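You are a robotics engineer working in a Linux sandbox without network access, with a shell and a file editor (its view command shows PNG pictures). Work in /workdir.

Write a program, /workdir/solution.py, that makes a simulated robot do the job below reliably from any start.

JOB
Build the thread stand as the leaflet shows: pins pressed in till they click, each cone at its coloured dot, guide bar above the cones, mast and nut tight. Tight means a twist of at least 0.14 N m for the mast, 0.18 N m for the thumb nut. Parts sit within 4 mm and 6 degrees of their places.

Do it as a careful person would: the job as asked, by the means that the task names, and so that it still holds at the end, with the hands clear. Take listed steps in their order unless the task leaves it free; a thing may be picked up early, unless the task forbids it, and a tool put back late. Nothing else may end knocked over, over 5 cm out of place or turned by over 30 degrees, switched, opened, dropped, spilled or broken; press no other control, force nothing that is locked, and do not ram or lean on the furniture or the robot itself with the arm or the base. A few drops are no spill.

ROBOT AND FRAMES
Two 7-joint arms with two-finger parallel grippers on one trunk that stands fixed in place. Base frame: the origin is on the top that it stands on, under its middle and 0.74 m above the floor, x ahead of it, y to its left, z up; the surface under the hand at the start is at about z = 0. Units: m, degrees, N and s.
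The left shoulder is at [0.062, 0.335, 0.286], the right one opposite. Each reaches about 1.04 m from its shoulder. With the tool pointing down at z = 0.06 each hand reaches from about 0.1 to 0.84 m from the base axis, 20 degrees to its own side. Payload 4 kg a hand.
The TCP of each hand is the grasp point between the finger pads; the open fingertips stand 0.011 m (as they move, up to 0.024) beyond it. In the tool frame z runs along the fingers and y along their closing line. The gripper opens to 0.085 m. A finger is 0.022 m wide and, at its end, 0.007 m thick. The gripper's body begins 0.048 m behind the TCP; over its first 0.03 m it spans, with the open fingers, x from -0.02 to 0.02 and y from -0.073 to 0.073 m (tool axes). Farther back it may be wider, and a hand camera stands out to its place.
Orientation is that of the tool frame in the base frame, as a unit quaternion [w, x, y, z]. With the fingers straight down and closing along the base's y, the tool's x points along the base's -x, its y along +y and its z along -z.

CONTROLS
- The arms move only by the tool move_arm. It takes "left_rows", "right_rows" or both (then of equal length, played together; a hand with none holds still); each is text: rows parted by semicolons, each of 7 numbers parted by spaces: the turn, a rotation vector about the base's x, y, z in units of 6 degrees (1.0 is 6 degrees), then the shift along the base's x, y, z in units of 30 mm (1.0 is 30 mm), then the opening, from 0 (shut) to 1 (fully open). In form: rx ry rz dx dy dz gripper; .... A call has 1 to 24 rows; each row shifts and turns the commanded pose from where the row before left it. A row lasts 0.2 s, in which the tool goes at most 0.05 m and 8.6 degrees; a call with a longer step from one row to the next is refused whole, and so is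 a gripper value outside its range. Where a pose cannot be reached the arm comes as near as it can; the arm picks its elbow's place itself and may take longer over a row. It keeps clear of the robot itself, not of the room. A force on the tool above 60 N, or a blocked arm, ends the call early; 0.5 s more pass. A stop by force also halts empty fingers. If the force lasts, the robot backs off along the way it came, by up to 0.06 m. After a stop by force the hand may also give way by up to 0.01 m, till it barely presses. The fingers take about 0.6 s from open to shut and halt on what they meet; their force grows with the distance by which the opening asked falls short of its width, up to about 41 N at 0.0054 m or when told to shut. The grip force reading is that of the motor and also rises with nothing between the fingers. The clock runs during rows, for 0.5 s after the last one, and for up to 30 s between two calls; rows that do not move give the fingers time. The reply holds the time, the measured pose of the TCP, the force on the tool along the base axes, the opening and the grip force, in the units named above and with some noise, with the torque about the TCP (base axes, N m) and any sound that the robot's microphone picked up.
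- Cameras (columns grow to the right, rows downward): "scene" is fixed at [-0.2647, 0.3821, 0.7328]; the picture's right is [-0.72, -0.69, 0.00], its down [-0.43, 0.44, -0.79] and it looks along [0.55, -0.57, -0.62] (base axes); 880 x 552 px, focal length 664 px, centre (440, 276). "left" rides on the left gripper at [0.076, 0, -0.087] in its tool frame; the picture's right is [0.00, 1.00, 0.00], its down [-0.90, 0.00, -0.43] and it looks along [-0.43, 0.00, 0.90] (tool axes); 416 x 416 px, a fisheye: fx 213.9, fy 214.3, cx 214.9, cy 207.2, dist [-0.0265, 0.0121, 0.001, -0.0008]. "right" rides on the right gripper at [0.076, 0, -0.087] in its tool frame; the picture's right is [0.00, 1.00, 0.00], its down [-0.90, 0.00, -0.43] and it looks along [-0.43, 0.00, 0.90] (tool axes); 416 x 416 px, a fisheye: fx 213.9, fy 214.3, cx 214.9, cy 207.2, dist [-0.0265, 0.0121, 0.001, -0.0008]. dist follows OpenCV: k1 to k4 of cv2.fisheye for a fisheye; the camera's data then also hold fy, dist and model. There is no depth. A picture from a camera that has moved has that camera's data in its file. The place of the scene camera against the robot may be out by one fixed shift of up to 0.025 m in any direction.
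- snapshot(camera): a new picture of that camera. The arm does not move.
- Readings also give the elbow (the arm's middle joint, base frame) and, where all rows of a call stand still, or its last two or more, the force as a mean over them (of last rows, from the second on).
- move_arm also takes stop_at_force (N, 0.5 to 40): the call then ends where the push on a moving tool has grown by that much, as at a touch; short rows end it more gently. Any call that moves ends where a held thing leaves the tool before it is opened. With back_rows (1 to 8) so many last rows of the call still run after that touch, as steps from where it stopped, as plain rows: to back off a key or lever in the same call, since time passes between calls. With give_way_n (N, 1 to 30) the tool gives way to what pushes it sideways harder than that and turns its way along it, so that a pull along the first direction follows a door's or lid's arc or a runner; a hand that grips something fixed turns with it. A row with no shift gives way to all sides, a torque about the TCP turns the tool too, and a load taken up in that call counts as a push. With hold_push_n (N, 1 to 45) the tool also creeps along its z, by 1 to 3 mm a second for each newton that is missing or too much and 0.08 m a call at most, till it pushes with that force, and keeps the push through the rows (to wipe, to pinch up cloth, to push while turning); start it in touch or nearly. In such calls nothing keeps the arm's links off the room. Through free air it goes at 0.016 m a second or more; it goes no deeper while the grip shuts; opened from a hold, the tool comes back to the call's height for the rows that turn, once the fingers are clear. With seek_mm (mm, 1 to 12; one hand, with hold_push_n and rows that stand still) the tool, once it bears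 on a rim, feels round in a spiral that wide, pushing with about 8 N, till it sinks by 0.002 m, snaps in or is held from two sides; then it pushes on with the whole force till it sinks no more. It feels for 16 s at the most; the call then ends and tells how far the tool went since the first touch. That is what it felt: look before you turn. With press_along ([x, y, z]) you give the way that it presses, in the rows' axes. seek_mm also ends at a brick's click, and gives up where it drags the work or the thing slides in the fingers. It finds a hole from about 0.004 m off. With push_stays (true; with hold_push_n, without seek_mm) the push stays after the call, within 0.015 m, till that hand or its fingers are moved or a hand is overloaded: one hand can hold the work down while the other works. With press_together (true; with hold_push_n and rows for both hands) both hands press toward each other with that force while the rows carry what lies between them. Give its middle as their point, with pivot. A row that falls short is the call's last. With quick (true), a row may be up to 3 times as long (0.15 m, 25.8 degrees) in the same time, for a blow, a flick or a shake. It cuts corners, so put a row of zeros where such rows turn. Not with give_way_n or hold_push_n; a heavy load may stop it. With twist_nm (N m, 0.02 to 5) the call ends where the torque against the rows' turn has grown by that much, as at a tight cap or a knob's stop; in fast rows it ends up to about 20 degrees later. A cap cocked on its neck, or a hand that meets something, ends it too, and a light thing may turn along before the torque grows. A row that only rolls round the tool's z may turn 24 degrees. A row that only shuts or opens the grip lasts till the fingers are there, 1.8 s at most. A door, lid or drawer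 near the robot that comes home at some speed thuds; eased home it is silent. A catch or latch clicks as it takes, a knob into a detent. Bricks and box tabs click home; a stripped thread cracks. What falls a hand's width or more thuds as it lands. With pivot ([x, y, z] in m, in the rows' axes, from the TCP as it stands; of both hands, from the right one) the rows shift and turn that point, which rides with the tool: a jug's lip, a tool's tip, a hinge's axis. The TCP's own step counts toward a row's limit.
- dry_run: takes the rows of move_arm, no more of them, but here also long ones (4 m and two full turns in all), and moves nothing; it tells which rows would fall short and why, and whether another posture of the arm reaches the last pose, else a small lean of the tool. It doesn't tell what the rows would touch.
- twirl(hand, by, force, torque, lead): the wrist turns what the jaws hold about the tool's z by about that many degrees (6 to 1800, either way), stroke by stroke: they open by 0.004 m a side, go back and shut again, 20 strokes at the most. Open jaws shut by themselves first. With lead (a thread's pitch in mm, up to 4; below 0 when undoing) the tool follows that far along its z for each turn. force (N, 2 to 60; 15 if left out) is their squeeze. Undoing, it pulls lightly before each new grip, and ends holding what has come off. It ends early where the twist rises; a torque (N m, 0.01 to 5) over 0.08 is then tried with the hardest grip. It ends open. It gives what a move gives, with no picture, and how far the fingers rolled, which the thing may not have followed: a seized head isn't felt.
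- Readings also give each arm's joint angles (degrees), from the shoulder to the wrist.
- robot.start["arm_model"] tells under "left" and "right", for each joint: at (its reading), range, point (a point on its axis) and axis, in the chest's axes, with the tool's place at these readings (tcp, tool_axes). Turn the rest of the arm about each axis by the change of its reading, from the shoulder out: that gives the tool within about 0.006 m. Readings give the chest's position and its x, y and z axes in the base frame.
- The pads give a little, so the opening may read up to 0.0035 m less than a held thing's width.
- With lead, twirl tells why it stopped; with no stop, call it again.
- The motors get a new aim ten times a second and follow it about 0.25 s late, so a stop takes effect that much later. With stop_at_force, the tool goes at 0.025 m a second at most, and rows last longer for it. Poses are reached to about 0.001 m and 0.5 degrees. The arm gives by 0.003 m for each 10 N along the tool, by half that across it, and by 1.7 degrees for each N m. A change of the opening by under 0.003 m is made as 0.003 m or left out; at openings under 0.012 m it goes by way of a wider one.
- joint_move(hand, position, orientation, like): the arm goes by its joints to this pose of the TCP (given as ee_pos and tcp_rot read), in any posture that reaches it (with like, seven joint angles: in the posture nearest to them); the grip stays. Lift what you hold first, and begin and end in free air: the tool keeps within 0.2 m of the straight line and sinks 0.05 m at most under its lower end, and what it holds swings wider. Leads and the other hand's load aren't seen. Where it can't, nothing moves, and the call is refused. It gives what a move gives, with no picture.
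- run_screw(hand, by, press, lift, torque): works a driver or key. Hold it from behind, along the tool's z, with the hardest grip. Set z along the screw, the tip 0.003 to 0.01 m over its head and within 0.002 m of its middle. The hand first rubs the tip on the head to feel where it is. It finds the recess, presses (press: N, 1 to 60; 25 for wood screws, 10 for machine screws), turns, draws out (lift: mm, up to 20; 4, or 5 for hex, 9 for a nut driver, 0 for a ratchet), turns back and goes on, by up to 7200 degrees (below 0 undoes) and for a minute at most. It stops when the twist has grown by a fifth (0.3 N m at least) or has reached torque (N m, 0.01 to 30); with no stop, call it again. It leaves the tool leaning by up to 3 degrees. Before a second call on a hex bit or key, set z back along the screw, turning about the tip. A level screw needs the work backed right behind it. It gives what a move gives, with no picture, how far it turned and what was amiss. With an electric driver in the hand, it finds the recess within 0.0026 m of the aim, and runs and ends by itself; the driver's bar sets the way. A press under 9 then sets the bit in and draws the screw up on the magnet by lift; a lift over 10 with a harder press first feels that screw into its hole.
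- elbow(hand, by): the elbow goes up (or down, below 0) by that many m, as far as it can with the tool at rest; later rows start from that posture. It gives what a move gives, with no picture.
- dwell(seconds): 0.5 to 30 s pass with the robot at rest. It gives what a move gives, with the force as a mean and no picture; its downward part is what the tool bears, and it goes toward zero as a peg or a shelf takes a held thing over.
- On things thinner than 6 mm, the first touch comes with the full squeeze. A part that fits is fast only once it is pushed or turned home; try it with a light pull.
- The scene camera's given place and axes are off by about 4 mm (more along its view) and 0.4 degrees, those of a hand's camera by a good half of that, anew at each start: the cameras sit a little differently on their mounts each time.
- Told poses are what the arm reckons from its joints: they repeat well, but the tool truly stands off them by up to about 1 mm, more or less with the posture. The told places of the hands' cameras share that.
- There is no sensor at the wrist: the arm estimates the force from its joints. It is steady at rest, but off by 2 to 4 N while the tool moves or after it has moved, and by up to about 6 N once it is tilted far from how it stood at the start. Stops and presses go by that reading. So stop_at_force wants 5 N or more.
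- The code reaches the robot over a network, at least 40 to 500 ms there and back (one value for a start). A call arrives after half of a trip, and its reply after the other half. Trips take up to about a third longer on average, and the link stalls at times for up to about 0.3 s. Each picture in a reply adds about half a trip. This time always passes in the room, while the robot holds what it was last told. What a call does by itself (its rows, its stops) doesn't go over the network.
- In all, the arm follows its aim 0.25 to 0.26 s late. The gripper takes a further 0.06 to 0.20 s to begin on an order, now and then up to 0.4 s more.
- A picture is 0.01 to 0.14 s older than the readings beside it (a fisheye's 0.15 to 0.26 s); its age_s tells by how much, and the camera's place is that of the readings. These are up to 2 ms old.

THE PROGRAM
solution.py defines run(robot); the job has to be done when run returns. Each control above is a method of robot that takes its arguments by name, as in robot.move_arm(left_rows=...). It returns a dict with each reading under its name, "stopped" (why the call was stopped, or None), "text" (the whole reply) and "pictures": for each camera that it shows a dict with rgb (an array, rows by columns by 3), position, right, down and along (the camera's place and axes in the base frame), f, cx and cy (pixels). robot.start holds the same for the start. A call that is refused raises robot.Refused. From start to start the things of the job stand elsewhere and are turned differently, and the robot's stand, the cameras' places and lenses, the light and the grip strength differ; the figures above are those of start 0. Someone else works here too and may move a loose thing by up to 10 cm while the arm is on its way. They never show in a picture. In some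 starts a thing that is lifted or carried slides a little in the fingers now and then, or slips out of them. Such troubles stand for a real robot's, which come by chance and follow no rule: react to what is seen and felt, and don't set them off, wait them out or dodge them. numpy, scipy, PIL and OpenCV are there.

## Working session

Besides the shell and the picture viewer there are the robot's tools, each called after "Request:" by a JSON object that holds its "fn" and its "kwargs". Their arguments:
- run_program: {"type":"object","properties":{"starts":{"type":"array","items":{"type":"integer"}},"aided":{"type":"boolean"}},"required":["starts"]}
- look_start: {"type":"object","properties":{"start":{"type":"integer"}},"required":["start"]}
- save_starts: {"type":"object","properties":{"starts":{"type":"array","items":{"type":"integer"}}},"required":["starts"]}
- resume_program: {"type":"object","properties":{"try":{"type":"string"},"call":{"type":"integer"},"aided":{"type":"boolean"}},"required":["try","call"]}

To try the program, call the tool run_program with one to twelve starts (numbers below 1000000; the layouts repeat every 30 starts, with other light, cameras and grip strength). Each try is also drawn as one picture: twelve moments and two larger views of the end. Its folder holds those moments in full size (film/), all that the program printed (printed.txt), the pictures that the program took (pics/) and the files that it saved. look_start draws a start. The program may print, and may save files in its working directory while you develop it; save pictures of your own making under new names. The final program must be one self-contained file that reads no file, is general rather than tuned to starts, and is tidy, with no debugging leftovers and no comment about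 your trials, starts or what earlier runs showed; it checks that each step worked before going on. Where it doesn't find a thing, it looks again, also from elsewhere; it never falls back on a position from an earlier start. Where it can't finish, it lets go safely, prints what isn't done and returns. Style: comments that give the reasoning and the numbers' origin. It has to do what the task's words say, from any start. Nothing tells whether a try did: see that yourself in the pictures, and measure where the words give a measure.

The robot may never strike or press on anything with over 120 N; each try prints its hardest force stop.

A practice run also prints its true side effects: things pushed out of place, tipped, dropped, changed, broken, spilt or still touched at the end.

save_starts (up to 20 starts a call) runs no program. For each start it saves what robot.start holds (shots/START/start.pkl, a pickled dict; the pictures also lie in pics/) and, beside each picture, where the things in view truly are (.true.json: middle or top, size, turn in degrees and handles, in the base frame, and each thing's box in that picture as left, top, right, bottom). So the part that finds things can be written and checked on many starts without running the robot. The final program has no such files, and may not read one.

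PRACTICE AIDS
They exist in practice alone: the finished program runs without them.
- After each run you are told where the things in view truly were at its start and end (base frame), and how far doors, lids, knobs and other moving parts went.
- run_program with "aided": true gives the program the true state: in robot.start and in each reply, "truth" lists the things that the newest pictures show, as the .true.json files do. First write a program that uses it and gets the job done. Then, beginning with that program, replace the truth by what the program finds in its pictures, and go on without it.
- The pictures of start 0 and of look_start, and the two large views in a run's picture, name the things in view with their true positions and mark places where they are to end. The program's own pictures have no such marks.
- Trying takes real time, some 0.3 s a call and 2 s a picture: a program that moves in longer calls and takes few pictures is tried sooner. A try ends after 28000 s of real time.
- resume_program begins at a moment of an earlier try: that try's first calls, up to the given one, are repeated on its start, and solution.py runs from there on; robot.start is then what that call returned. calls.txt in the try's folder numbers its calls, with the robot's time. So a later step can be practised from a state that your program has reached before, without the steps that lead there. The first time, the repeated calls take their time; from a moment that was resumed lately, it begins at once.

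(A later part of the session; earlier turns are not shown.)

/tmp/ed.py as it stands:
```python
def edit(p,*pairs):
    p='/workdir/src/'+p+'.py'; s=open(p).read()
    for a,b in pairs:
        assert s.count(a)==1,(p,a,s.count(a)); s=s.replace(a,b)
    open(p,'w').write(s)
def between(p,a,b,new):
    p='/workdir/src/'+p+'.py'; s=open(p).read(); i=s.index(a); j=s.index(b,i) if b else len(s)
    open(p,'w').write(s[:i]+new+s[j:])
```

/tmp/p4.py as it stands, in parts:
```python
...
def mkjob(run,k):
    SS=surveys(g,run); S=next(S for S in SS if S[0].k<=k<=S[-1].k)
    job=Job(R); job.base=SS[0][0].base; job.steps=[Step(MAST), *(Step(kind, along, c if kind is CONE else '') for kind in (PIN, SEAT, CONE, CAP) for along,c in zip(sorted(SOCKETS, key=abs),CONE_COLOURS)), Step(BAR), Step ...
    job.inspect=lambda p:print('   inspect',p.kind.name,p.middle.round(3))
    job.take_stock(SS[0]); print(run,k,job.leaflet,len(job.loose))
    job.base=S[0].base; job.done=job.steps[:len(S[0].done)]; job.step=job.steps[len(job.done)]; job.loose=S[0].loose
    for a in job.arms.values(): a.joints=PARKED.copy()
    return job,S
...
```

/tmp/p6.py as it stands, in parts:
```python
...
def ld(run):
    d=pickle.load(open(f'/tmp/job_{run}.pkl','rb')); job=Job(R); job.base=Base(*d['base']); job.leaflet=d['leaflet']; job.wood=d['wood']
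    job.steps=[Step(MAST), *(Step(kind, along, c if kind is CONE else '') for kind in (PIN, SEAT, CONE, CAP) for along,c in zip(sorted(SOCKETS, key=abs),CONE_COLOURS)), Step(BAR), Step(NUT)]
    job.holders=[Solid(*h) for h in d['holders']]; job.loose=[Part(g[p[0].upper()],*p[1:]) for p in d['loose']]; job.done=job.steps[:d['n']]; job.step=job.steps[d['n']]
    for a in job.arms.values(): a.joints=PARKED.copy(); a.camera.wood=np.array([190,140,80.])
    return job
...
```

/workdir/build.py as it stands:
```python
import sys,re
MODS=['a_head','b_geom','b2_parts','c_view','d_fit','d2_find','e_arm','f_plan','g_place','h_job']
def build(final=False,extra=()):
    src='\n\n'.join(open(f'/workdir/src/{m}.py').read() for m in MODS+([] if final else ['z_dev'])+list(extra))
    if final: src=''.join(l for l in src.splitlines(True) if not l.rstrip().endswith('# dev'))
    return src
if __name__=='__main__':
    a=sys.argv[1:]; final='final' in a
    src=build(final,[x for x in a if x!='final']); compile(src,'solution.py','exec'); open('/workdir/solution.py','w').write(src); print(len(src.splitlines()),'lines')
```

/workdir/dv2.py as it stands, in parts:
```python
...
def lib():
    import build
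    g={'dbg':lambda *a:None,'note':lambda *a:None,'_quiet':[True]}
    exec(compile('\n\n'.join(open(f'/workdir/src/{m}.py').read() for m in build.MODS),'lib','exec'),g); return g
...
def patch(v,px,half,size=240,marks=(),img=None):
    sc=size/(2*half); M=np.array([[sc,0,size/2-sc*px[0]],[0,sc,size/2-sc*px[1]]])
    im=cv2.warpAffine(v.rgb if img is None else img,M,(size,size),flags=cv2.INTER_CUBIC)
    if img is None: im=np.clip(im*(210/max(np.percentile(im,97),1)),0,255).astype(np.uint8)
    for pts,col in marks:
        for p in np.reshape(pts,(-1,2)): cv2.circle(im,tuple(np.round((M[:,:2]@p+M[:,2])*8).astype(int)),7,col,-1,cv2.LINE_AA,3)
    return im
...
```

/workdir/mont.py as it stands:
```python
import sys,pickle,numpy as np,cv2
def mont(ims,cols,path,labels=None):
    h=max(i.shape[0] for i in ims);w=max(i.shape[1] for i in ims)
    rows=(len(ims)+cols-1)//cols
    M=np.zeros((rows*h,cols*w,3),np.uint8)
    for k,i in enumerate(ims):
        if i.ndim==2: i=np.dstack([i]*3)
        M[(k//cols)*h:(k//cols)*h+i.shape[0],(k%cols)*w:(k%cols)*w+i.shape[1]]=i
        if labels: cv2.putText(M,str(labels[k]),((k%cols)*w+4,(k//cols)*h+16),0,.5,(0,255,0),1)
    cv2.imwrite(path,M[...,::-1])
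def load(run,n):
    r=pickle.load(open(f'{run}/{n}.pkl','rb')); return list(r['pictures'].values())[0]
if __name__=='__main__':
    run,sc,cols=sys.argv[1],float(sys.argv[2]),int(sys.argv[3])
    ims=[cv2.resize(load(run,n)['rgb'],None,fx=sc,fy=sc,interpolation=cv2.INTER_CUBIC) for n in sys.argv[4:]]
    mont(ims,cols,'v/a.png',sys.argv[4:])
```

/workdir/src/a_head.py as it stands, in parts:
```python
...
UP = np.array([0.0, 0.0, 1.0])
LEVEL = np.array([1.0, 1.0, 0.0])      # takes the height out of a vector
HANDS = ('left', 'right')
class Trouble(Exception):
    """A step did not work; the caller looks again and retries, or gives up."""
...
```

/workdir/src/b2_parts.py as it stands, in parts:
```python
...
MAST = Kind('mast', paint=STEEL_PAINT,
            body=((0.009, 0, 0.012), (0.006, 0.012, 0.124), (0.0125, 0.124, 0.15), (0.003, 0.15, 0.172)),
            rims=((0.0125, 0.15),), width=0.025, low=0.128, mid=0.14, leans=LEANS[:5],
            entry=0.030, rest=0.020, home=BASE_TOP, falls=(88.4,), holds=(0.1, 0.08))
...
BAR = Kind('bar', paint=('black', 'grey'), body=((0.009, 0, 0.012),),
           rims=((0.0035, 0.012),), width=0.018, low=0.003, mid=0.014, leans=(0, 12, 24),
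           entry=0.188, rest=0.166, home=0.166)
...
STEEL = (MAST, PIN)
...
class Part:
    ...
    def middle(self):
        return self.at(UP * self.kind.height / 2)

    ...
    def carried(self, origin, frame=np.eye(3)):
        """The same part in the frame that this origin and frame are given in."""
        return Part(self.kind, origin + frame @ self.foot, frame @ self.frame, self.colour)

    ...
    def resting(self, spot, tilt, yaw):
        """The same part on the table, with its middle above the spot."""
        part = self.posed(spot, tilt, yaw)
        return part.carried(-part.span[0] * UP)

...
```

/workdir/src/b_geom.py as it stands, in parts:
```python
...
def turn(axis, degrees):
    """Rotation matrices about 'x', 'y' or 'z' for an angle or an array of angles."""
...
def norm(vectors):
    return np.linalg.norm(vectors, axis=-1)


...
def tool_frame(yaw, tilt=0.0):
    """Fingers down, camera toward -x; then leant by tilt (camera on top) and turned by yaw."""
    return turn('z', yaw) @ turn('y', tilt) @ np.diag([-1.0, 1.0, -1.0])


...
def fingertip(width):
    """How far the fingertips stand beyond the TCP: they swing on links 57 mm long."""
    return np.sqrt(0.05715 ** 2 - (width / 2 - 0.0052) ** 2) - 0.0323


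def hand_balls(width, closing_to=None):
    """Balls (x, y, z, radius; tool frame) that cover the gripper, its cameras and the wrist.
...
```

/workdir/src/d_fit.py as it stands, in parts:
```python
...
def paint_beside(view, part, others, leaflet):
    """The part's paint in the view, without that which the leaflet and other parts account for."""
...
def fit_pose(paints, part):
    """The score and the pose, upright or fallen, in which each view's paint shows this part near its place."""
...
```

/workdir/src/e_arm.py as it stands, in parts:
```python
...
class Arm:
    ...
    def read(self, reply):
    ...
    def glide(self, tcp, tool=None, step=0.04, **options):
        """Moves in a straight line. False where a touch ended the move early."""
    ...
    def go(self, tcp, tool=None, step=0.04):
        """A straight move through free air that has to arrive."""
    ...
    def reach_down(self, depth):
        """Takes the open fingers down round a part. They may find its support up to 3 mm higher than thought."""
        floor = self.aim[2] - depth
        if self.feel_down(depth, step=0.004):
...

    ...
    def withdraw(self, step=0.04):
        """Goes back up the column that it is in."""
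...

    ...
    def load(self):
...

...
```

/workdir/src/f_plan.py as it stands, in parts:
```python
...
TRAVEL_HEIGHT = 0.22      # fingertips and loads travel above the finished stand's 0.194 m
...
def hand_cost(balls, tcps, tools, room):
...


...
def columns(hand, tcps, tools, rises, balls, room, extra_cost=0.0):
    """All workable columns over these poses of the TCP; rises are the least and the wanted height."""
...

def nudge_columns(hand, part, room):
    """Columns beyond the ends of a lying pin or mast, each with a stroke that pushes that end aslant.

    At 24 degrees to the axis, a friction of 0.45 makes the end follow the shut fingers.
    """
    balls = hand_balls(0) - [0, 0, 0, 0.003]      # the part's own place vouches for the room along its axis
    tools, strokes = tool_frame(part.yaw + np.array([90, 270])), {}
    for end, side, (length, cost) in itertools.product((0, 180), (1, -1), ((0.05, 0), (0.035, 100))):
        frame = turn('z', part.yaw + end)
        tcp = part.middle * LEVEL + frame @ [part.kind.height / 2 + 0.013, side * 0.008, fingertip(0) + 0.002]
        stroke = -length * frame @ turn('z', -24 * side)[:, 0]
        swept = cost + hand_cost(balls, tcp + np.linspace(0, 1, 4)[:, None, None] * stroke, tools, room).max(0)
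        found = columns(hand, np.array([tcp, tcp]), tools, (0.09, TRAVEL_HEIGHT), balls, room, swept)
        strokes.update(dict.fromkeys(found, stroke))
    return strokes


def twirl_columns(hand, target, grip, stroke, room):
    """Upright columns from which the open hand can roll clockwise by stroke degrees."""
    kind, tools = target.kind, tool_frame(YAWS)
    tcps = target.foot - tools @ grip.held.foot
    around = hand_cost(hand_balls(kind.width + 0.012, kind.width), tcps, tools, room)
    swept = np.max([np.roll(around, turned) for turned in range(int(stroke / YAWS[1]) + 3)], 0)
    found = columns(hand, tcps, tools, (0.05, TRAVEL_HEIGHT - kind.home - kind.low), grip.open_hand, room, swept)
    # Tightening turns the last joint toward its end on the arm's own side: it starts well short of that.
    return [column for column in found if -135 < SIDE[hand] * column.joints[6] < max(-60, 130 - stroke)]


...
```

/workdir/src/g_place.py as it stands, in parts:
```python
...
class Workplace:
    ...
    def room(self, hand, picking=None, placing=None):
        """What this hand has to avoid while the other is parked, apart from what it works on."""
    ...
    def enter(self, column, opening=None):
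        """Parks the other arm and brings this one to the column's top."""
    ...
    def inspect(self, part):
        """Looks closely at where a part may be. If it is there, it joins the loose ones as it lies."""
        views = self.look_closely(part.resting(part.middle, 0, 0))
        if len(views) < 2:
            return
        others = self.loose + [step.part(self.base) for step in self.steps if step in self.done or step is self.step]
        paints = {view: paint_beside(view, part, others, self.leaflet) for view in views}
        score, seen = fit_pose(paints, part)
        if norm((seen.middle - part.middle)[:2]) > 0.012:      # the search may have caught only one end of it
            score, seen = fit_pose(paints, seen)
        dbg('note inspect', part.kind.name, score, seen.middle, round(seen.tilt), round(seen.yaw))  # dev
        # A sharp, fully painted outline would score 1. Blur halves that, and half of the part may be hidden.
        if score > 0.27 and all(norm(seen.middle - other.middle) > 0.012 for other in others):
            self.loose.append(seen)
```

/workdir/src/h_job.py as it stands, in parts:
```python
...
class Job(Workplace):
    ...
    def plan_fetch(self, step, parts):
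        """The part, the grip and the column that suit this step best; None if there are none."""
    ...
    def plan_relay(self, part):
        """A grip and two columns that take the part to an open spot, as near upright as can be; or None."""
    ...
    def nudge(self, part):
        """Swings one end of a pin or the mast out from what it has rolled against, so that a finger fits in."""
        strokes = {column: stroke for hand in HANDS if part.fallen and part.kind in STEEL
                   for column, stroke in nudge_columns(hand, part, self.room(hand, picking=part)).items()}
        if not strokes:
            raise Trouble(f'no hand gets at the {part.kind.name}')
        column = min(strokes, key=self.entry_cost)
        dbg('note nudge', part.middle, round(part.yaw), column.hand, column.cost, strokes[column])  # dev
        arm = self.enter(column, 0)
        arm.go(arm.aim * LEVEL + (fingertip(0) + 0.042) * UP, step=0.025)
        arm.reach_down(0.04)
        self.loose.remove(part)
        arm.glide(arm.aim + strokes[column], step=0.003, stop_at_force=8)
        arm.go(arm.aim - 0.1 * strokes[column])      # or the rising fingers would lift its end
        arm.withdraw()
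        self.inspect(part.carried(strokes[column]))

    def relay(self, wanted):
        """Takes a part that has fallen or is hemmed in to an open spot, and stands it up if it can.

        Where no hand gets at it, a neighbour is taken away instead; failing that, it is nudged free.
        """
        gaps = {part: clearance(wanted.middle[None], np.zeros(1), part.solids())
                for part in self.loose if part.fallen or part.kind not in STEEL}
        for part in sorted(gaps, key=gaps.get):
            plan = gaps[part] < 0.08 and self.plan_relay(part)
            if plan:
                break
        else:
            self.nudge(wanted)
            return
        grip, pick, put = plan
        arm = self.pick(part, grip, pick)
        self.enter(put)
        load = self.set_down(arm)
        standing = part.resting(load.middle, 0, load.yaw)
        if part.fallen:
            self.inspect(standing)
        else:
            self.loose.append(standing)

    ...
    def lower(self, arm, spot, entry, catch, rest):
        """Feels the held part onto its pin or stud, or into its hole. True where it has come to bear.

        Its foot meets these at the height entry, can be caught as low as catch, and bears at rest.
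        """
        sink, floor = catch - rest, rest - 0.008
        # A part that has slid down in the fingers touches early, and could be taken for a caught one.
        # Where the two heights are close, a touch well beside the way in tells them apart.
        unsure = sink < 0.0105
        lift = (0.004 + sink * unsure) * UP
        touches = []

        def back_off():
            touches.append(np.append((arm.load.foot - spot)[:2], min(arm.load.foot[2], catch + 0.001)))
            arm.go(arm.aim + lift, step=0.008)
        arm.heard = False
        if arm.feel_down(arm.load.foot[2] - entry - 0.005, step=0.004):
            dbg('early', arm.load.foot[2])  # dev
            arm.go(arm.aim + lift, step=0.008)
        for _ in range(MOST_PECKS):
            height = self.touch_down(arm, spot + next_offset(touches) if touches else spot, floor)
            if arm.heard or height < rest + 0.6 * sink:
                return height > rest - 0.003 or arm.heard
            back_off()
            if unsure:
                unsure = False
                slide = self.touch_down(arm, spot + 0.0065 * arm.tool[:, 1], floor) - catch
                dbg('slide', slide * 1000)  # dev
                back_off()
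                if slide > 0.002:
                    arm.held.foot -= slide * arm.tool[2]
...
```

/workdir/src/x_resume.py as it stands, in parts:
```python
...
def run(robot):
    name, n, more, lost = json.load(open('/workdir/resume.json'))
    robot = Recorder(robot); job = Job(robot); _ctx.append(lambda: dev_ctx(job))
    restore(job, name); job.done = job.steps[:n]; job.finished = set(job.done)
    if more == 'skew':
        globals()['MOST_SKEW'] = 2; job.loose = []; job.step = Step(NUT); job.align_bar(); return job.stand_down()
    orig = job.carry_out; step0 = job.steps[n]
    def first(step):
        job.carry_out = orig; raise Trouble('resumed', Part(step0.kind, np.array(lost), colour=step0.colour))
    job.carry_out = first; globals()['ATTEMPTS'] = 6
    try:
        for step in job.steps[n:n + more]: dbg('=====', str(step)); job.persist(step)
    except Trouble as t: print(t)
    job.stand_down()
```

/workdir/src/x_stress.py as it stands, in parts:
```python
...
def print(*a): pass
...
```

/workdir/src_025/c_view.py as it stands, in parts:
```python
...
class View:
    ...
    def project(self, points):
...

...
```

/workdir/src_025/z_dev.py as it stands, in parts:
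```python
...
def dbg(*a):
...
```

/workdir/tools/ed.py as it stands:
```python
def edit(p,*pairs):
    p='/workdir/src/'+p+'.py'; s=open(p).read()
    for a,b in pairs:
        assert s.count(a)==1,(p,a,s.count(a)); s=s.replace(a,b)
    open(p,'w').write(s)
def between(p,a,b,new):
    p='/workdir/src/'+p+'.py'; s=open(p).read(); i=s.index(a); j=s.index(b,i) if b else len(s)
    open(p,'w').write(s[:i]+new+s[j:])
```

View /workdir/v/a.png

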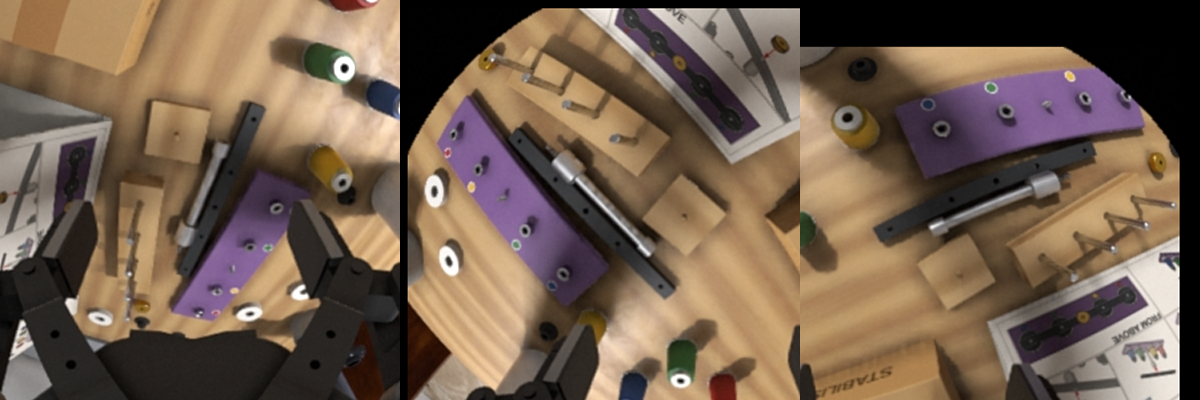

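```bash
cd /workdir && cat > /tmp/e4.py <<'E'
import sys; sys.path.insert(0,'/tmp')
from ed import *
edit('g_place',
("""        if norm((seen.middle - part.middle)[:2]) > 0.012:      # the search may have caught only one end of it
            score, seen = fit_pose(paints, seen)
""","""        # The search may have caught only one end of it, or have taken the mast's foot for its head.
        again = seen.carried(-0.035 * (part.kind is MAST) * seen.frame[:, 2] * LEVEL)
        if norm((again.middle - part.middle)[:2]) > 0.012:
            score, seen = max((score, seen), fit_pose(paints, again), key=lambda fit: fit[0])
"""))
E
python3 /tmp/e4.py; cat > /tmp/p8.py <<'E'
exec(open('/tmp/p4.py').read().split("if __name__")[0])
run='030_start136'
job,S=mkjob(run,28); job.done=[]; job.step=job.steps[0]; job.loose=[p for p in job.loose if p.kind is not MAST]
A=load(g,run,'close mast')
for ks,y in (((34,35,36),-0.2546),((58,59,60),-0.2657),((70,71,72),-0.28)):
    part=Part(MAST,np.array([0.346,y,0])); paints={v:paint_beside(v,part,job.loose,job.leaflet) for v in A if v.k in ks}
    t=time.time(); s,p=fit_pose(paints,part); s2,p2=fit_pose(paints,p.carried(-0.035*p.frame[:,2]*LEVEL)); print(s,p.middle.round(3),round(p.yaw),s2,p2.middle.round(3),round(p2.yaw),time.time()-t)
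job.loose.append(p2); pl=job.plan_fetch(job.step,[p2]); print('fetch',pl and pl[2].cost, 'relay',bool(job.plan_relay(p2)))
bar=next(p for p in job.loose if p.kind is BAR); print('bar',bool(job.plan_relay(bar)))
for hand in HANDS:
    st=nudge_columns(hand,p2,job.room(hand,picking=p2)); print(hand,len(st),sorted({(round(c.cost),tuple(s.round(3).tolist())) for c,s in st.items()})[:3])
E
time python3 /tmp/p8.py; python3 st.py 030_start139 | grep -v noway | cut -c1-150 | sed -n 1,200p | grep -v "inspect cap" | tail -48
```

```text
030_start136 28 (array([ 0.474, -0.074,  0.   ]), np.float64(0.0)) 19
0.62597793 [ 0.345 -0.219  0.011] 92 0.6268913 [ 0.345 -0.22   0.011] 92 10.145801305770874
0.6212651 [ 0.345 -0.222  0.011] 91 0.6220386 [ 0.344 -0.221  0.011] 92 10.157788753509521
0.47581744 [ 0.345 -0.241  0.011] -87 0.6056861 [ 0.344 -0.222  0.011] 92 10.010872840881348
fetch None relay False
bar True
left 0 []
right 0 []
   seat at 2: #619 p120 TROUBLE the part slipped out of the fingers
   seat at 2: #657 p132 note inspect seat 0.71410257 [0.4196 0.1067 0.0065] 0 0
   seat at 3: #700 p137 note FAULT [0.32  0.149 0.2  ] 12
   seat at 3: #703 p137 TROUBLE the part slipped out of the fingers
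   seat at 3: #741 p149 note inspect seat 0.7377486 [0.3024 0.16   0.0065] 0 0
   seat at 1: #786 p154 note FAULT [0.153 0.155 0.219] 10
   seat at 1: #789 p154 TROUBLE the part slipped out of the fingers
   seat at 1: #826 p166 note inspect seat 0.6926649 [0.1544 0.1531 0.0065] 0 0
   cap at 2: #1025 p191 note FAULT [0.388 0.018 0.217] 6
   cap at 2: #1028 p191 TROUBLE the part slipped out of the fingers
   cap at 4: #1171 p216 note FAULT [0.135 0.274 0.205] 5
   cap at 4: #1174 p216 TROUBLE the part slipped out of the fingers
   cap at 4: #1241 p235 TROUBLE no loose cap is in view
   cap at 4: #1301 p254 TROUBLE no loose cap is in view
   cap at 4: #1359 p272 TROUBLE no loose cap is in view
   cap at 4: #1425 p291 TROUBLE no loose cap is in view
   cap at 4: #1484 p309 TROUBLE no loose cap is in view
   cap at 4: #1485 p310 note GAVE UP the cap at socket 4 failed 6 times
   bar: #1499 p311 note FAULT [ 0.36  -0.156  0.154] 6
   bar: #1502 p311 TROUBLE the part slipped out of the fingers
   bar: #1586 p330 note down 0.0051 45 [-0.7  1.7  2.9]
   bar: #1590 p330 TROUBLE it lay on its narrow side and has been turned over
   bar: #1663 p347 TROUBLE it does not go on
   bar: #1671 p348 note down -0.0006 0 [0.4 0.1 0.9]
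   bar: 21 touches 182 182 182 181 162
   bar: #1871 p366 TROUBLE it does not go on
   bar: #1879 p367 note down -0.0008 0 [-0.3  0.6 -0.2]
   bar: 12 touches 182 182 182 182 161
   bar: #2020 p385 TROUBLE it does not go on
   bar: #2028 p386 note down -0.0003 0 [0.  0.4 5.3]
   bar: #2128 p408 note skew 0.0336
   nut: #2141 p409 note FAULT [0.455 0.22  0.169] 12
   nut: #2144 p409 TROUBLE the part slipped out of the fingers
   nut: #2209 p428 note inspect nut 0.66276175 [0.4669 0.3182 0.0156] 0 0
   nut: #2209 p428 note relay nut 37 left lean -12 -12 upright -12 to [0.4071 0.1672 0.25  ]
   nut: #2224 p429 note down -0.0047 0 [-1.7 -2.7  0.6]
   nut: #2257 p432 slide 0.1001
   nut: 6 touches 188 188 187 188 186 186
   nut: #2294 p436 TROUBLE it is not on its place
   nut: #2369 p458 note inspect nut 0.5866383 [ 0.0324 -0.0991  0.0135] 90 127
   nut: #2369 p458 note relay nut 366 left lean -10 -10 upright -100 to [0.3305 0.2    0.2478]
   nut: #2387 p459 note down -0.0007 90 [-0.1 -3.  -2.1]
   nut: #2402 p462 note inspect nut 0.6489942 [0.3286 0.2002 0.0135] 90 -2
   nut: #2402 p462 note relay nut 84 right lean -30 60 upright 60 to [ 0.3312 -0.0179  0.2416]
   nut: #2417 p463 note down 0.0042 0 [ 0.8  0.3 -1.3]
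   nut: #2431 p466 note inspect nut 0.72147006 [ 0.3402 -0.0299  0.008 ] 0 0
   nut: #2511 p477 note skew 0.6045
   nut: #2511 p477 note END 18
real	1m0.844s
user	0m59.733s
sys	0m0.457s
```

```bash
cd /workdir && sed -n '/#1590 /,/#2130 /p' runs/030_start139/log.txt | grep "^plan\|^width\|^hover\|TROUBLE\|^slide\|^early\|^shown" | cut -c1-120; sed -n '/#1590 /,/#2130 /p' runs/030_start139/log.txt | grep "^touch\|TROUBLE" | cut -c1-70 | awk 'NR<4|| (NR>18 && NR<25) || NR>33' ; cat > /tmp/p9.py <<'E'
import sys; sys.path.insert(0,'/workdir')
from dv2 import *
g=lib(); ims=[];lab=[]
for v in load(g,'030_start139','nut|over bar|trouble'):
    t=v.truth; t=t['things'] if isinstance(t,dict) else t
    if v.k in (409,426,427,428,429,430,466,467):
        c=[x for x in t if 'nut' in x['name']][0]; print(v.k,c['centre'],{k:c[k] for k in c if k not in('centre','name','box','size')})
        ims.append(patch(v,v.project(np.array(c['centre'])),40,300)); lab.append(f'{v.k} {v.tag}')
    if v.k in (346,347,366,385): ims.append(cv2.resize(v.rgb,(300,300))); lab.append(f'{v.k} {v.tag}')
mont(ims,4,'v/a.png',lab)
E
python3 /tmp/p9.py
```

```text
TROUBLE it lay on its narrow side and has been turned over
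plan 52.9892 right 20.2511 [0.24  0.214 0.   ] 0 0
hover bar 0.2463 [-0.934 -1.401] -0.5807
width bar 17.9 18.0
TROUBLE it does not go on
plan 38.7086 right 20.2513 [0.242 0.216 0.   ] 0 0
hover bar 0.3519 [-5.3638 -6.3743] -0.4189
width bar 17.9 18.0
TROUBLE it does not go on
plan 54.6396 right 8.086 [0.242 0.214 0.   ] 12 12
hover bar 0.2982 [-4.5647 -4.3245] -0.4647
width bar 18.5 18.0
TROUBLE it does not go on
plan 53.5405 right 20.2216 [0.256 0.18  0.   ] 0 0
hover bar 0.3748 [1.6341 0.7003] 0.258
width bar 17.9 18.0
shown bar [0.81]
plan 15.4707 left 4.6619 [0.458 0.214 0.   ] 0 0
TROUBLE it lay on its narrow side and has been turned over
touch bar [6.000000e-02 2.460000e-02 1.623002e+02] [ 0.1 -0.3  0.9] Fa
TROUBLE it does not go on
touch bar [  0.3822   0.7693 181.3002] [ 0.2  0.1 -1.7] False
touch bar [8.220000e-02 5.693000e-01 1.814002e+02] [ 0.3 -0.7 -0.1] Fa
touch bar [  0.8822   0.2193 181.0002] [-0.6  0.4  1.1] False
touch bar [ -0.6178   0.5693 181.3002] [-0.3  0.6  0.3] False
touch bar [  0.8822   0.5193 181.1002] [0.2 1.1 0.7] False
touch bar [  0.7322  -0.9307 162.3002] [-0.3 -0.7  0. ] False
touch bar [7.791000e-01 1.384000e-01 1.815977e+02] [ 0.4  0.9 -0.5] Fa
touch bar [ -0.7209   0.3384 181.3977] [0.4 1.  0.4] False
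touch bar [ 1.791000e-01 -5.616000e-01  1.816977e+02] [-1.   0.8  1.7]
touch bar [ 5.291000e-01 -1.160000e-02  1.608977e+02] [-1.6 -0.3  6. ]
TROUBLE it does not go on
touch bar [ 4.706000e-01 -1.233000e-01  1.661999e+02] [-0.9  2.4 -0.3]Traceback (most recent call last):
  File "/tmp/p9.py", line 7, in <module>
    c=[x for x in t if 'nut' in x['name']][0]; print(v.k,c['centre'],{k:c[k] for k in c if k not in('centre','name','box','size')})
      ~~~~~~~~~~~~~~~~~~~~~~~~~~~~~~~~~~~~^^^
IndexError: list index out of range
```

View /workdir/v/a.png

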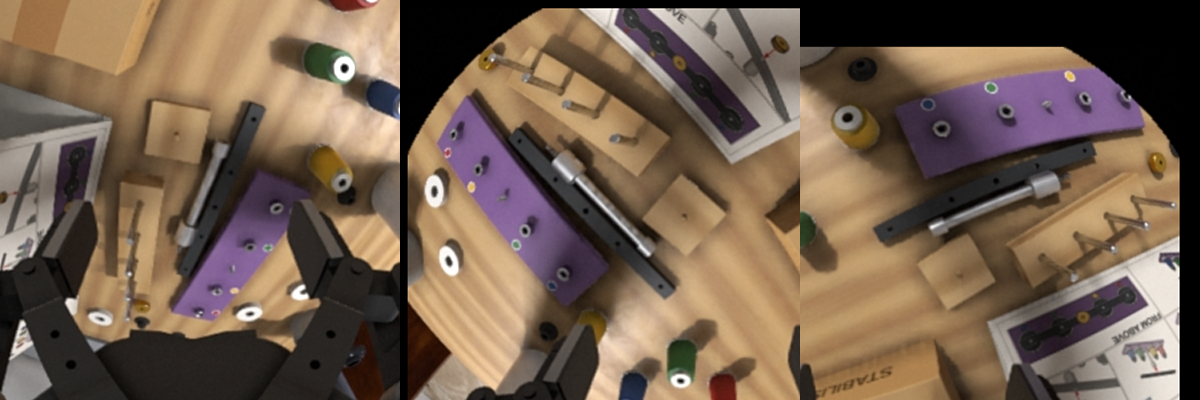

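```bash
cd /workdir && cat > /tmp/p9.py <<'E'
import sys; sys.path.insert(0,'/workdir')
from dv2 import *
g=lib(); ims=[];lab=[]
for v in load(g,'030_start139','nut|bar'):
    t=v.truth; t=t['things'] if isinstance(t,dict) else t
    if v.k in (426,428,429,430):
        P=np.array([0.4669,0.3182,0.008]) if v.k<430 else np.array([0.409,0.167,0.008])
        ims.append(patch(v,v.project(P),45,300)); lab.append(f'{v.k} {v.tag}'); print(v.k,[(x['name'],x['centre']) for x in t if 'nut' in x['name']])
    if 'over bar' in v.tag and v.k>335: ims.append(cv2.resize(v.rgb,(300,300))); lab.append(f'{v.k} {v.tag}'); print(v.k,v.tcp,[(x['centre'],x['yaw']) for x in t if 'bar' in x['name']])
mont(ims,4,'v/a.png',lab)
E
python3 /tmp/p9.py;  sed -n '/#1590 /,/#2130 /p' runs/030_start139/log.txt | grep "^bar"
```

```text
345 [0.2397 0.2137 0.0566] [([0.239, 0.212, 0.013], -145.0)]
347 [ 0.2132 -0.074   0.2762] [([0.213, -0.074, 0.262], 101.0)]
364 [0.242  0.2158 0.0566] [([0.24, 0.213, 0.013], -145.0)]
366 [ 0.2129 -0.0739  0.2758] [([0.212, -0.07, 0.261], -79.0)]
383 [0.2392 0.2123 0.0584] [([0.24, 0.212, 0.013], -145.0)]
385 [ 0.2136 -0.0767  0.2775] [([0.213, -0.071, 0.261], -79.0)]
402 [0.2558 0.1801 0.0565] [([0.258, 0.181, 0.006], -145.0)]
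404 [ 0.214  -0.0749  0.2765] [([0.214, -0.075, 0.255], -79.0)]
426 []
428 []
429 []
430 []
bar 0.70539486 [0.24  0.214 0.   ] 35.0
bar 0.7364362 [0.242 0.216 0.   ] 35.0
bar 0.7020845 [0.242 0.214 0.   ] 35.5
bar 0.77796304 [0.256 0.18  0.   ] 35.0
```

View /workdir/v/a.png

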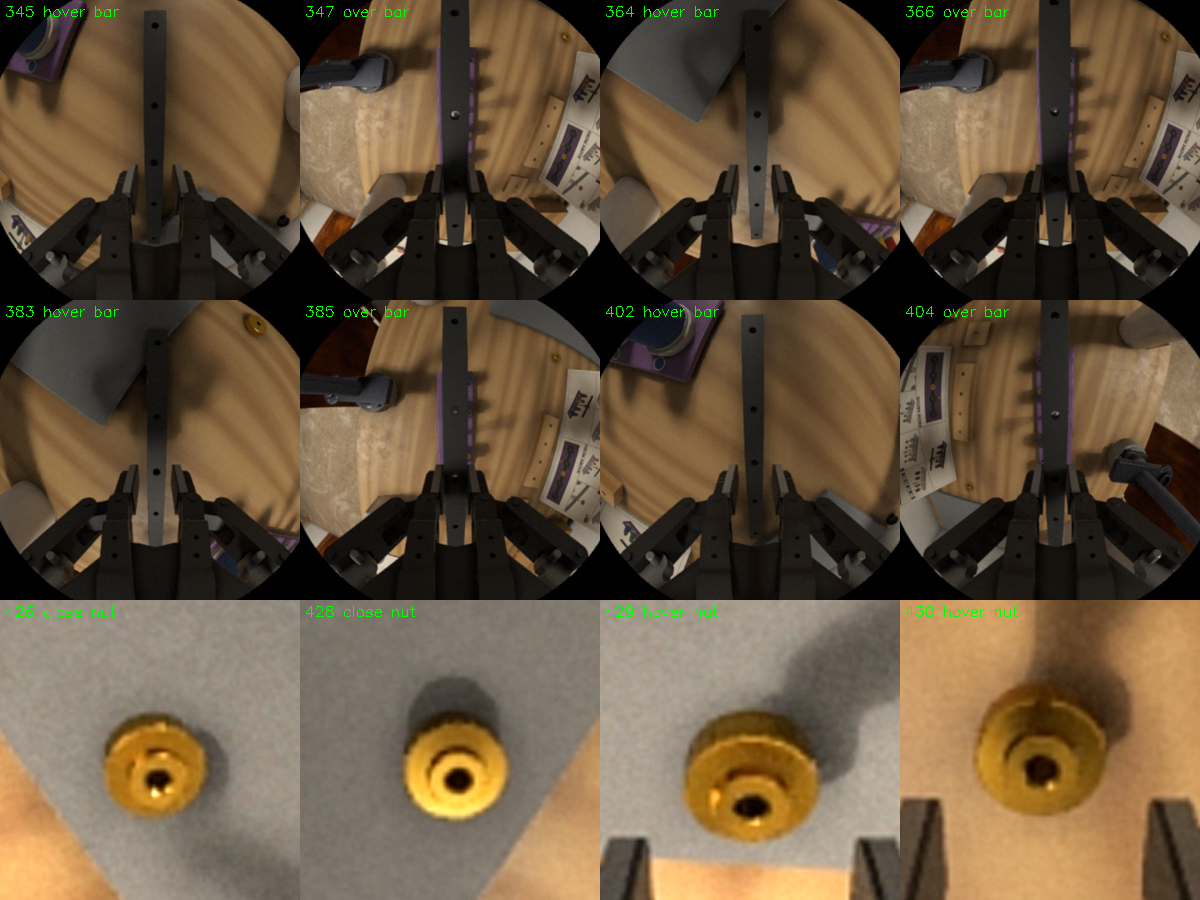

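```bash
cd /workdir && cat > /tmp/e5.py <<'E'
import sys; sys.path.insert(0,'/tmp')
from ed import *
edit('h_job',
("""        sink, floor = catch - rest, rest - 0.008
""","""        sink, floor = catch - rest, rest - 0.008
        # A part that bears lower has gone beside its way in; but the bar may have lain with one end on a mat.
        lowest = rest - (0.007 if arm.held.kind is BAR else 0.003)
"""),
("return height > rest - 0.003 or arm.heard","return height > lowest or arm.heard"))
E
python3 /tmp/e5.py; sed -n 222,230p runs/030_start144/calls.txt | cut -c1-150; grep "#22[3-7] " runs/030_start144/log.txt | cut -c1-150; echo '["030_start144", 3, 2, [0.443,-0.149,0.05]]' > resume.json; python3 build.py x_resume
```

```text
222 480.8 s dry_run
223 482.1 s move_arm
224 483.2 s move_arm
225 484.8 s dwell
226 485.9 s move_arm
227 486.0 s snapshot
228 487.2 s move_arm
229 490.6 s joint_move
230 492.0 s move_arm
  #223 move_arm {left_rows: 3x[-0.08416 0.33560 -0.00847 0.00000 0.00000 -0.97221 0.00000]} | t=482.1 p=[0.4519, -0.1471, 0.2235] F=[-0.6, -1.0, 0.3] 
  #224 move_arm {left_rows: 1x[0.00000 0.00000 0.00000 0.00000 0.00000 0.00000 0.25176]} | t=483.2 p=[0.4519, -0.1471, 0.2234] F=[-0.4, -1.1, 0.9] w=0
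  #226 move_arm {left_rows: 1x[0.00000 0.00000 0.00000 0.00000 0.00000 0.00000 0.00000]} | t=485.9 p=[0.4519, -0.1471, 0.2234] F=[-0.4, -0.9, 0.8] w=0
  #227 snap p037 left trouble real=663
2523 lines
```

Request:
{"fn": "resume_program", "kwargs": {"try": "030_start144", "call": 226, "aided": false}}

```text
start 144: the program ran to its end; ended at 1866 s after 447 calls; force stops 0; side effects: none; picture: runs/031_start144/film.png
truly, at the start (base frame, m): thread stand base middle [0.286, -0.216, 0.015], turned -85.0 degrees; cone seat middle [0.16, -0.234, 0.007], turned -179.0 degrees; thread cone middle [0.202, -0.61, 0.031], turned -41.0 degrees; spool cap middle [0.29, -0.018, 0.008], turned 46.0 degrees; cone seat middle [0.102, -0.016, 0.007], turned -125.0 degrees; thread cone middle [0.151, -0.437, 0.031], turned 131.0 degrees; spool cap middle [0.413, 0.109, 0.008], turned -108.0 degrees; cone seat middle [0.294, 0.108, 0.007], turned 160.0 degrees; thread cone middle [0.421, -0.454, 0.031], turned -67.0 degrees; spool cap middle [0.551, 0.133, 0.008], turned -61.0 degrees; cone seat middle [0.202, 0.111, 0.007], turned 66.0 degrees; thread cone middle [0.339, -0.484, 0.031], turned -13.0 degrees; spool cap middle [0.187, -0.138, 0.008], turned 24.0 degrees; guide bar middle [0.382, -0.261, 0.006], turned -92.0 degrees; mast middle [0.452, -0.355, 0.098], turned 164.0 degrees; spool pin middle [0.451, -0.098, 0.053], turned 179.0 degrees
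truly, at the end (base frame, m): thread stand base middle [0.285, -0.216, 0.015], turned -85.0 degrees; cone seat middle [0.16, -0.234, 0.007], turned -179.0 degrees; thread cone middle [0.202, -0.61, 0.031], turned -41.0 degrees; spool cap middle [0.29, -0.018, 0.008], turned 46.0 degrees; cone seat middle [0.102, -0.016, 0.007], turned -125.0 degrees; thread cone middle [0.151, -0.437, 0.031], turned 131.0 degrees; spool cap middle [0.413, 0.109, 0.008], turned -108.0 degrees; cone seat middle [0.294, 0.108, 0.007], turned 160.0 degrees; thread cone middle [0.421, -0.454, 0.031], turned -67.0 degrees; spool cap middle [0.551, 0.133, 0.008], turned -61.0 degrees; cone seat middle [0.202, 0.111, 0.007], turned 66.0 degrees; thread cone middle [0.339, -0.484, 0.031], turned -13.0 degrees; spool cap middle [0.187, -0.138, 0.008], turned 24.0 degrees; guide bar middle [0.382, -0.261, 0.006], turned -92.0 degrees; mast middle [0.285, -0.216, 0.102], turned 163.0 degrees; spool pin middle [0.29, -0.269, 0.065], turned 179.0 degrees
pin at socket 1: resumed
pin at socket 4: no arm can take the pin to its place
pin at socket 4: no hand gets at the pin
pin at socket 4: no hand gets at the pin
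pin at socket 4: no hand gets at the pin
pin at socket 4: no hand gets at the pin
pin at socket 4: no hand gets at the pin
the pin at socket 4 failed 6 times
```

```bash
cd /workdir; python3 st.py 031_start144 | cut -c1-190; grep -n -A14 "note nudge" runs/031_start144/log.txt | head -18 | sed -e 's/orientation: \[[^]]*\], //' -e 's/J=\[[^]]*\]//' | cut -c1-300
```

```text
031_start144 
   pin at 1: #  TROUBLE resumed
   pin at 1: #39 p011 note inspect pin 0.07254452 [ 0.4943 -0.1441  0.052 ] 88 90
   pin at 1: #51 p014 note inspect pin 0.4530344 [ 0.5102 -0.1311  0.004 ] 90 90
   pin at 4: #85 p017 note nudge [ 0.5102 -0.1311  0.004 ] 90 right 201.6904 [-0.0203  0.0457  0.    ]
   pin at 4: #102 p020 note inspect pin 0.49337563 [ 0.5077 -0.1145  0.004 ] 90 86
   pin at 4: #102 p020 note nudge [ 0.5077 -0.1145  0.004 ] 86 right 236.2159 [-0.0123  0.0328  0.    ]
   pin at 4: #119 p023 note inspect pin 0.50331825 [ 0.5079 -0.1082  0.004 ] 90 86
   pin at 4: #119 p023 note nudge [ 0.5079 -0.1082  0.004 ] 86 right 235.0754 [-0.012   0.0329  0.    ]
   pin at 4: #136 p026 note inspect pin 0.4845089 [ 0.5079 -0.1013  0.004 ] 90 87
   pin at 4: #136 p026 note nudge [ 0.5079 -0.1013  0.004 ] 87 right 236.282 [-0.0124  0.0327  0.    ]
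   pin at 4: #153 p029 note inspect pin 0.5186272 [ 0.5073 -0.0899  0.004 ] 90 86
   pin at 4: #153 p029 note nudge [ 0.5073 -0.0899  0.004 ] 86 right 239.2571 [-0.012   0.0329  0.    ]
   pin at 4: #170 p032 note inspect pin 0.52638596 [ 0.5062 -0.0808  0.004 ] 90 85
   pin at 4: #170 p032 TROUBLE no arm can take the pin to its place
   pin at 4: #205 p044 note inspect pin 0.36075237 [ 0.5076 -0.0816  0.004 ] 90 86
   pin at 4: #205 p044 note relay nut 37 left lean -12 -12 upright -12 to [0.2    0.0052 0.25  ]
   pin at 4: #221 p045 note down -0.0007 0 [ 2.4 -0.8  0. ]
   pin at 4: #225 p045 note nudge [ 0.5076 -0.0816  0.004 ] 86 right 239.3133 [-0.012   0.0329  0.    ]
   pin at 4: #243 p048 note inspect pin 0.543319 [ 0.5063 -0.0667  0.004 ] 90 84
   pin at 4: #243 p048 TROUBLE no hand gets at the pin
   pin at 4: #280 p060 note inspect pin 0.41560987 [ 0.5069 -0.0673  0.004 ] 90 85
   pin at 4: #280 p060 TROUBLE no hand gets at the pin
   pin at 4: #317 p072 note inspect pin 0.42422608 [ 0.5064 -0.0678  0.004 ] 90 85
   pin at 4: #317 p072 note nudge [ 0.5064 -0.0678  0.004 ] 85 right 198.5953 [-0.024  -0.0438  0.    ]
   pin at 4: #336 p075 note inspect pin 0.5648577 [ 0.5044 -0.0809  0.004 ] 90 87
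   pin at 4: #336 p075 note nudge [ 0.5044 -0.0809  0.004 ] 87 right 241.2256 [-0.016  -0.0311  0.    ]
   pin at 4: #354 p078 note inspect pin 0.5454296 [ 0.5039 -0.0918  0.004 ] 90 89
   pin at 4: #354 p078 TROUBLE no hand gets at the pin
   pin at 4: #390 p090 note inspect pin 0.4375255 [ 0.5038 -0.0924  0.004 ] 90 89
   pin at 4: #390 p090 TROUBLE no hand gets at the pin
   pin at 4: #426 p102 note inspect pin 0.48544598 [ 0.5044 -0.092   0.004 ] 90 88
   pin at 4: #426 p102 note nudge [ 0.5044 -0.092   0.004 ] 88 left 263.7287 [-0.0153 -0.0315  0.    ]
   pin at 4: #445 p105 note inspect pin 0.40890792 [ 0.5035 -0.1023  0.004 ] 90 90
   pin at 4: #445 p105 TROUBLE no hand gets at the pin
199:note nudge [ 0.5102 -0.1311  0.004 ] 90 right 201.6904 [-0.0203  0.0457  0.    ]
200-  #86 move_arm {right_rows: 1x[0.00000 0.00000 0.00000 0.00000 0.00000 0.00000 0.00000]} | t=698.0 p=[0.2737, -0.0939, 0.3041] F=[0.5, -0.1, 0.4] w=0.0 g=31.3  stop=None []
201-  #87 joint_move {hand: right, position: [0.5022, -0.1921, 0.2466], like: [-2.7, 26.2, -30.4, 87.4, 13.8, 70.1, 150.2]} | t=700.9 p=[0.5025, -0.1925, 0.2465] F=[-1.3, 0.2, 3.0] w=0.0 g=31.1  stop=None []
202-  #88 move_arm {right_rows: 8x[0.00000 0.00000 0.00000 0.00000 0.00000 -0.75000 0.00000]} | t=703.0 p=[0.5025, -0.1924, 0.0657] F=[-0.2, 0.0, 1.6] w=0.0 g=31.2  stop=None []
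203-  #89 move_arm {right_rows: 10x[0.00000 0.00000 0.00000 0.00000 0.00000 -0.13333 0.00000], stop_at_force: 6} | t=705.6 p=[0.5018, -0.192, 0.0262] F=[-0.5, -0.6, 3.1] w=0.0 g=31.2  stop=None []
204-  #90 move_arm {right_rows: 17x[0.00000 0.00000 0.00000 -0.03988 0.08956 0.00000 0.00000], stop_at_force: 8} | t=709.6 p=[0.4819, -0.1462, 0.0264] F=[1.0, -2.2, 0.9] w=0.0 g=30.5  stop=None []
205-  #91 move_arm {right_rows: 1x[0.00000 0.00000 0.00000 0.06779 -0.15226 0.00000 0.00000]} | t=710.3 p=[0.4841, -0.1507, 0.0264] F=[-0.7, -0.6, 0.8] w=0.0 g=31.7  stop=None []
206-  #92 move_arm {right_rows: 6x[0.00000 0.00000 0.00000 0.00000 0.00000 1.22222 0.00000]} | t=712.2 p=[0.4834, -0.1506, 0.2466] F=[-1.1, -0.3, 0.4] w=0.0 g=31.1  stop=None []
207-  #93 move_arm {right_rows: 1x[0.00000 0.00000 0.00000 0.00000 0.00000 0.00000 1.00000]} | t=713.6 p=[0.4835, -0.1506, 0.2462] F=[-1.2, -0.3, 0.3] w=0.085 g=0.1  stop=None []
208-  #94 joint_move {hand: right, position: [0.4796, -0.076, 0.146], like: [31.2, 33.7, -0.0, 91.4, -0.0, 54.9, 106.4]} | t=716.3 p=[0.4792, -0.0759, 0.1456] F=[-0.3, 0.4, 1.1] w=0.085 g=0.1  stop=None []
209-  #96 snap p018 right close pin real=382
210-  #97 joint_move {hand: right, position: [0.4869, -0.0991, 0.146], like: [28.4, 33.1, -0.0, 92.5, -0.0, 54.4, -130.9]} | t=730.1 p=[0.487, -0.099, 0.1461] F=[-0.2, -0.4, 1.1] w=0.085 g=0.1  stop=None []
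211-  #99 snap p019 right close pin real=398
212-  #100 joint_move {hand: right, position: [0.5032, -0.0812, 0.146], like: [29.3, 35.7, -0.0, 87.6, -0.0, 56.8, -11.8]} | t=738.0 p=[0.5029, -0.0815, 0.1455] F=[1.0, -1.2, 1.4] w=0.085 g=0.0  stop=None []
213-  #102 snap p020 right close pin real=408
--
226:note nudge [ 0.5077 -0.1145  0.004 ] 86 right 236.2159 [-0.0123  0.0328  0.    ]
227-  #103 move_arm {right_rows: 1x[0.00000 0.00000 0.00000 0.00000 0.00000 0.00000 0.00000]} | t=757.4 p=[0.5029, -0.0815, 0.1453] F=[1.0, -1.2, 1.4] w=0.0 g=29.5  stop=None []
```

```bash
cd /workdir && cat > /tmp/e6.py <<'E'
import sys; sys.path.insert(0,'/tmp')
from ed import *
between('f_plan','def nudge_columns','def twirl_columns','''def nudge_columns(hand, part, room):
    """Columns beyond the ends of a lying pin or mast, each with two shifts: up to that end, and on aslant.

    At 24 degrees to the axis, a friction of 0.45 makes the end follow the shut fingers.
    """
    balls = hand_balls(0) - [0, 0, 0, 0.003]      # the part's own place vouches for the room along its axis
    tools, shifts = tool_frame(part.yaw + np.array([90, 270])), {}
    for end, side, aside, length in itertools.product((0, 180), (1, -1), (0, 0.004, 0.008), (0.045, 0.03)):
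        frame = turn('z', part.yaw + end)
        tcp = part.middle * LEVEL + frame @ [part.kind.height / 2 + 0.013, side * aside, fingertip(0) + 0.002]
        approach, stroke = -0.006 * frame[:, 0], -length * frame @ turn('z', -24 * side)[:, 0]
        swept = hand_cost(balls, tcp + approach + np.linspace(0, 1, 4)[:, None, None] * stroke, tools, room).max(0)
        # The nearer to the fingers' edge the end is pushed, the sooner it slips off.
        cost = swept + 25000 * aside + 6000 * (0.045 - length)
        found = columns(hand, np.array([tcp, tcp]), tools, (0.09, TRAVEL_HEIGHT), balls, room, cost)
        shifts.update(dict.fromkeys(found, (approach, stroke)))
    return shifts


''')
between('h_job','        strokes = {column: stroke','    def relay(','''        shifts = {column: both for hand in HANDS if part.fallen and part.kind in STEEL
                  for column, both in nudge_columns(hand, part, self.room(hand, picking=part)).items()}
        if not shifts:
            raise Trouble(f'no hand gets at the {part.kind.name}')
        column = min(shifts, key=self.entry_cost)
        approach, stroke = shifts[column]
        dbg('note nudge', part.middle, round(part.yaw), column.hand, column.cost, column.top, stroke)  # dev
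        arm = self.enter(column, 0)
        arm.go(arm.aim * LEVEL + (fingertip(0) + 0.042) * UP, step=0.025)
        arm.reach_down(0.04)
        self.loose.remove(part)
        for shift in (approach, stroke):
            arm.glide(arm.aim + shift, step=0.003, stop_at_force=8)
        arm.go(arm.aim - 0.1 * stroke)      # or the rising fingers would lift its end
        arm.withdraw()
        self.inspect(part.carried(stroke))

''')
edit('x_resume',("globals()['ATTEMPTS'] = 6","globals()['ATTEMPTS'] = 2"))
E
python3 /tmp/e6.py; cat > /tmp/p10.py <<'E'
exec(open('/tmp/p6.py').read().split("if __name__")[0])
job=ld('030_start144'); p=job.loose[-1]
for m,y in (([0.5102,-0.1311,0],90),([0.5077,-0.1145,0],86),([0.5063,-0.0667,0],84),([0.5039,-0.0918,0],89)):
    q=p.resting(np.array(m),90,y); job.loose[-1]=q; t=time.time()
    st=nudge_columns('right',q,job.room('right',picking=q)); print(m,len(st),sorted({(round(c.cost),tuple(c.top[:2].round(3).tolist()),tuple(s[1].round(3).tolist())) for c,s in st.items()})[:2],time.time()-t)
E
python3 /tmp/p10.py; python3 build.py x_resume
```

```text
[0.5102, -0.1311, 0] 48 [(376, (0.502, -0.07), (-0.018, -0.041, 0.0)), (384, (0.502, -0.192), (-0.018, 0.041, 0.0))] 0.16088461875915527
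[0.5077, -0.1145, 0] 66 [(200, (0.503, -0.175), (-0.015, 0.042, 0.0)), (211, (0.503, -0.175), (-0.015, 0.042, 0.0))] 0.12966561317443848
[0.5063, -0.0667, 0] 48 [(147, (0.5, -0.127), (-0.014, 0.043, 0.0)), (160, (0.5, -0.127), (-0.014, 0.043, 0.0))] 0.1261882781982422
[0.5039, -0.0918, 0] 66 [(185, (0.503, -0.153), (-0.018, 0.041, 0.0)), (196, (0.503, -0.153), (-0.018, 0.041, 0.0))] 0.13042879104614258
2527 lines
```

Request:
{"fn": "resume_program", "kwargs": {"try": "030_start144", "call": 226, "aided": false}}

```text
start 144: the program ran to its end; ended at 1026 s after 189 calls; force stops 0; side effects: none; picture: runs/032_start144/film.png
truly, at the start (base frame, m): thread stand base middle [0.286, -0.216, 0.015], turned -85.0 degrees; cone seat middle [0.16, -0.234, 0.007], turned -179.0 degrees; thread cone middle [0.202, -0.61, 0.031], turned -41.0 degrees; spool cap middle [0.29, -0.018, 0.008], turned 46.0 degrees; cone seat middle [0.102, -0.016, 0.007], turned -125.0 degrees; thread cone middle [0.151, -0.437, 0.031], turned 131.0 degrees; spool cap middle [0.413, 0.109, 0.008], turned -108.0 degrees; cone seat middle [0.294, 0.108, 0.007], turned 160.0 degrees; thread cone middle [0.421, -0.454, 0.031], turned -67.0 degrees; spool cap middle [0.551, 0.133, 0.008], turned -61.0 degrees; cone seat middle [0.202, 0.111, 0.007], turned 66.0 degrees; thread cone middle [0.339, -0.484, 0.031], turned -13.0 degrees; spool cap middle [0.187, -0.138, 0.008], turned 24.0 degrees; guide bar middle [0.382, -0.261, 0.006], turned -92.0 degrees; mast middle [0.452, -0.355, 0.098], turned 164.0 degrees; spool pin middle [0.451, -0.098, 0.053], turned 179.0 degrees
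truly, at the end (base frame, m): thread stand base middle [0.285, -0.216, 0.015], turned -85.0 degrees; cone seat middle [0.16, -0.234, 0.007], turned -179.0 degrees; spool cap middle [0.29, -0.018, 0.008], turned 46.0 degrees; cone seat middle [0.102, -0.016, 0.007], turned -125.0 degrees; thread cone middle [0.151, -0.437, 0.031], turned 131.0 degrees; spool cap middle [0.413, 0.109, 0.008], turned -108.0 degrees; cone seat middle [0.294, 0.108, 0.007], turned 160.0 degrees; thread cone middle [0.421, -0.454, 0.031], turned -67.0 degrees; spool cap middle [0.551, 0.133, 0.008], turned -61.0 degrees; cone seat middle [0.202, 0.111, 0.007], turned 66.0 degrees; thread cone middle [0.339, -0.484, 0.031], turned -13.0 degrees; spool cap middle [0.187, -0.138, 0.008], turned 24.0 degrees; guide bar middle [0.382, -0.261, 0.006], turned -92.0 degrees; mast middle [0.285, -0.216, 0.102], turned 163.0 degrees; spool pin middle [0.29, -0.269, 0.065], turned 179.0 degrees; spool pin middle [0.502, -0.272, 0.004], turned 9.0 degrees
pin at socket 1: resumed
pin at socket 4: the left arm does not reach [ 0.485 -0.216  0.247]
pin at socket 4: no hand gets at the pin
the pin at socket 4 failed 2 times
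```

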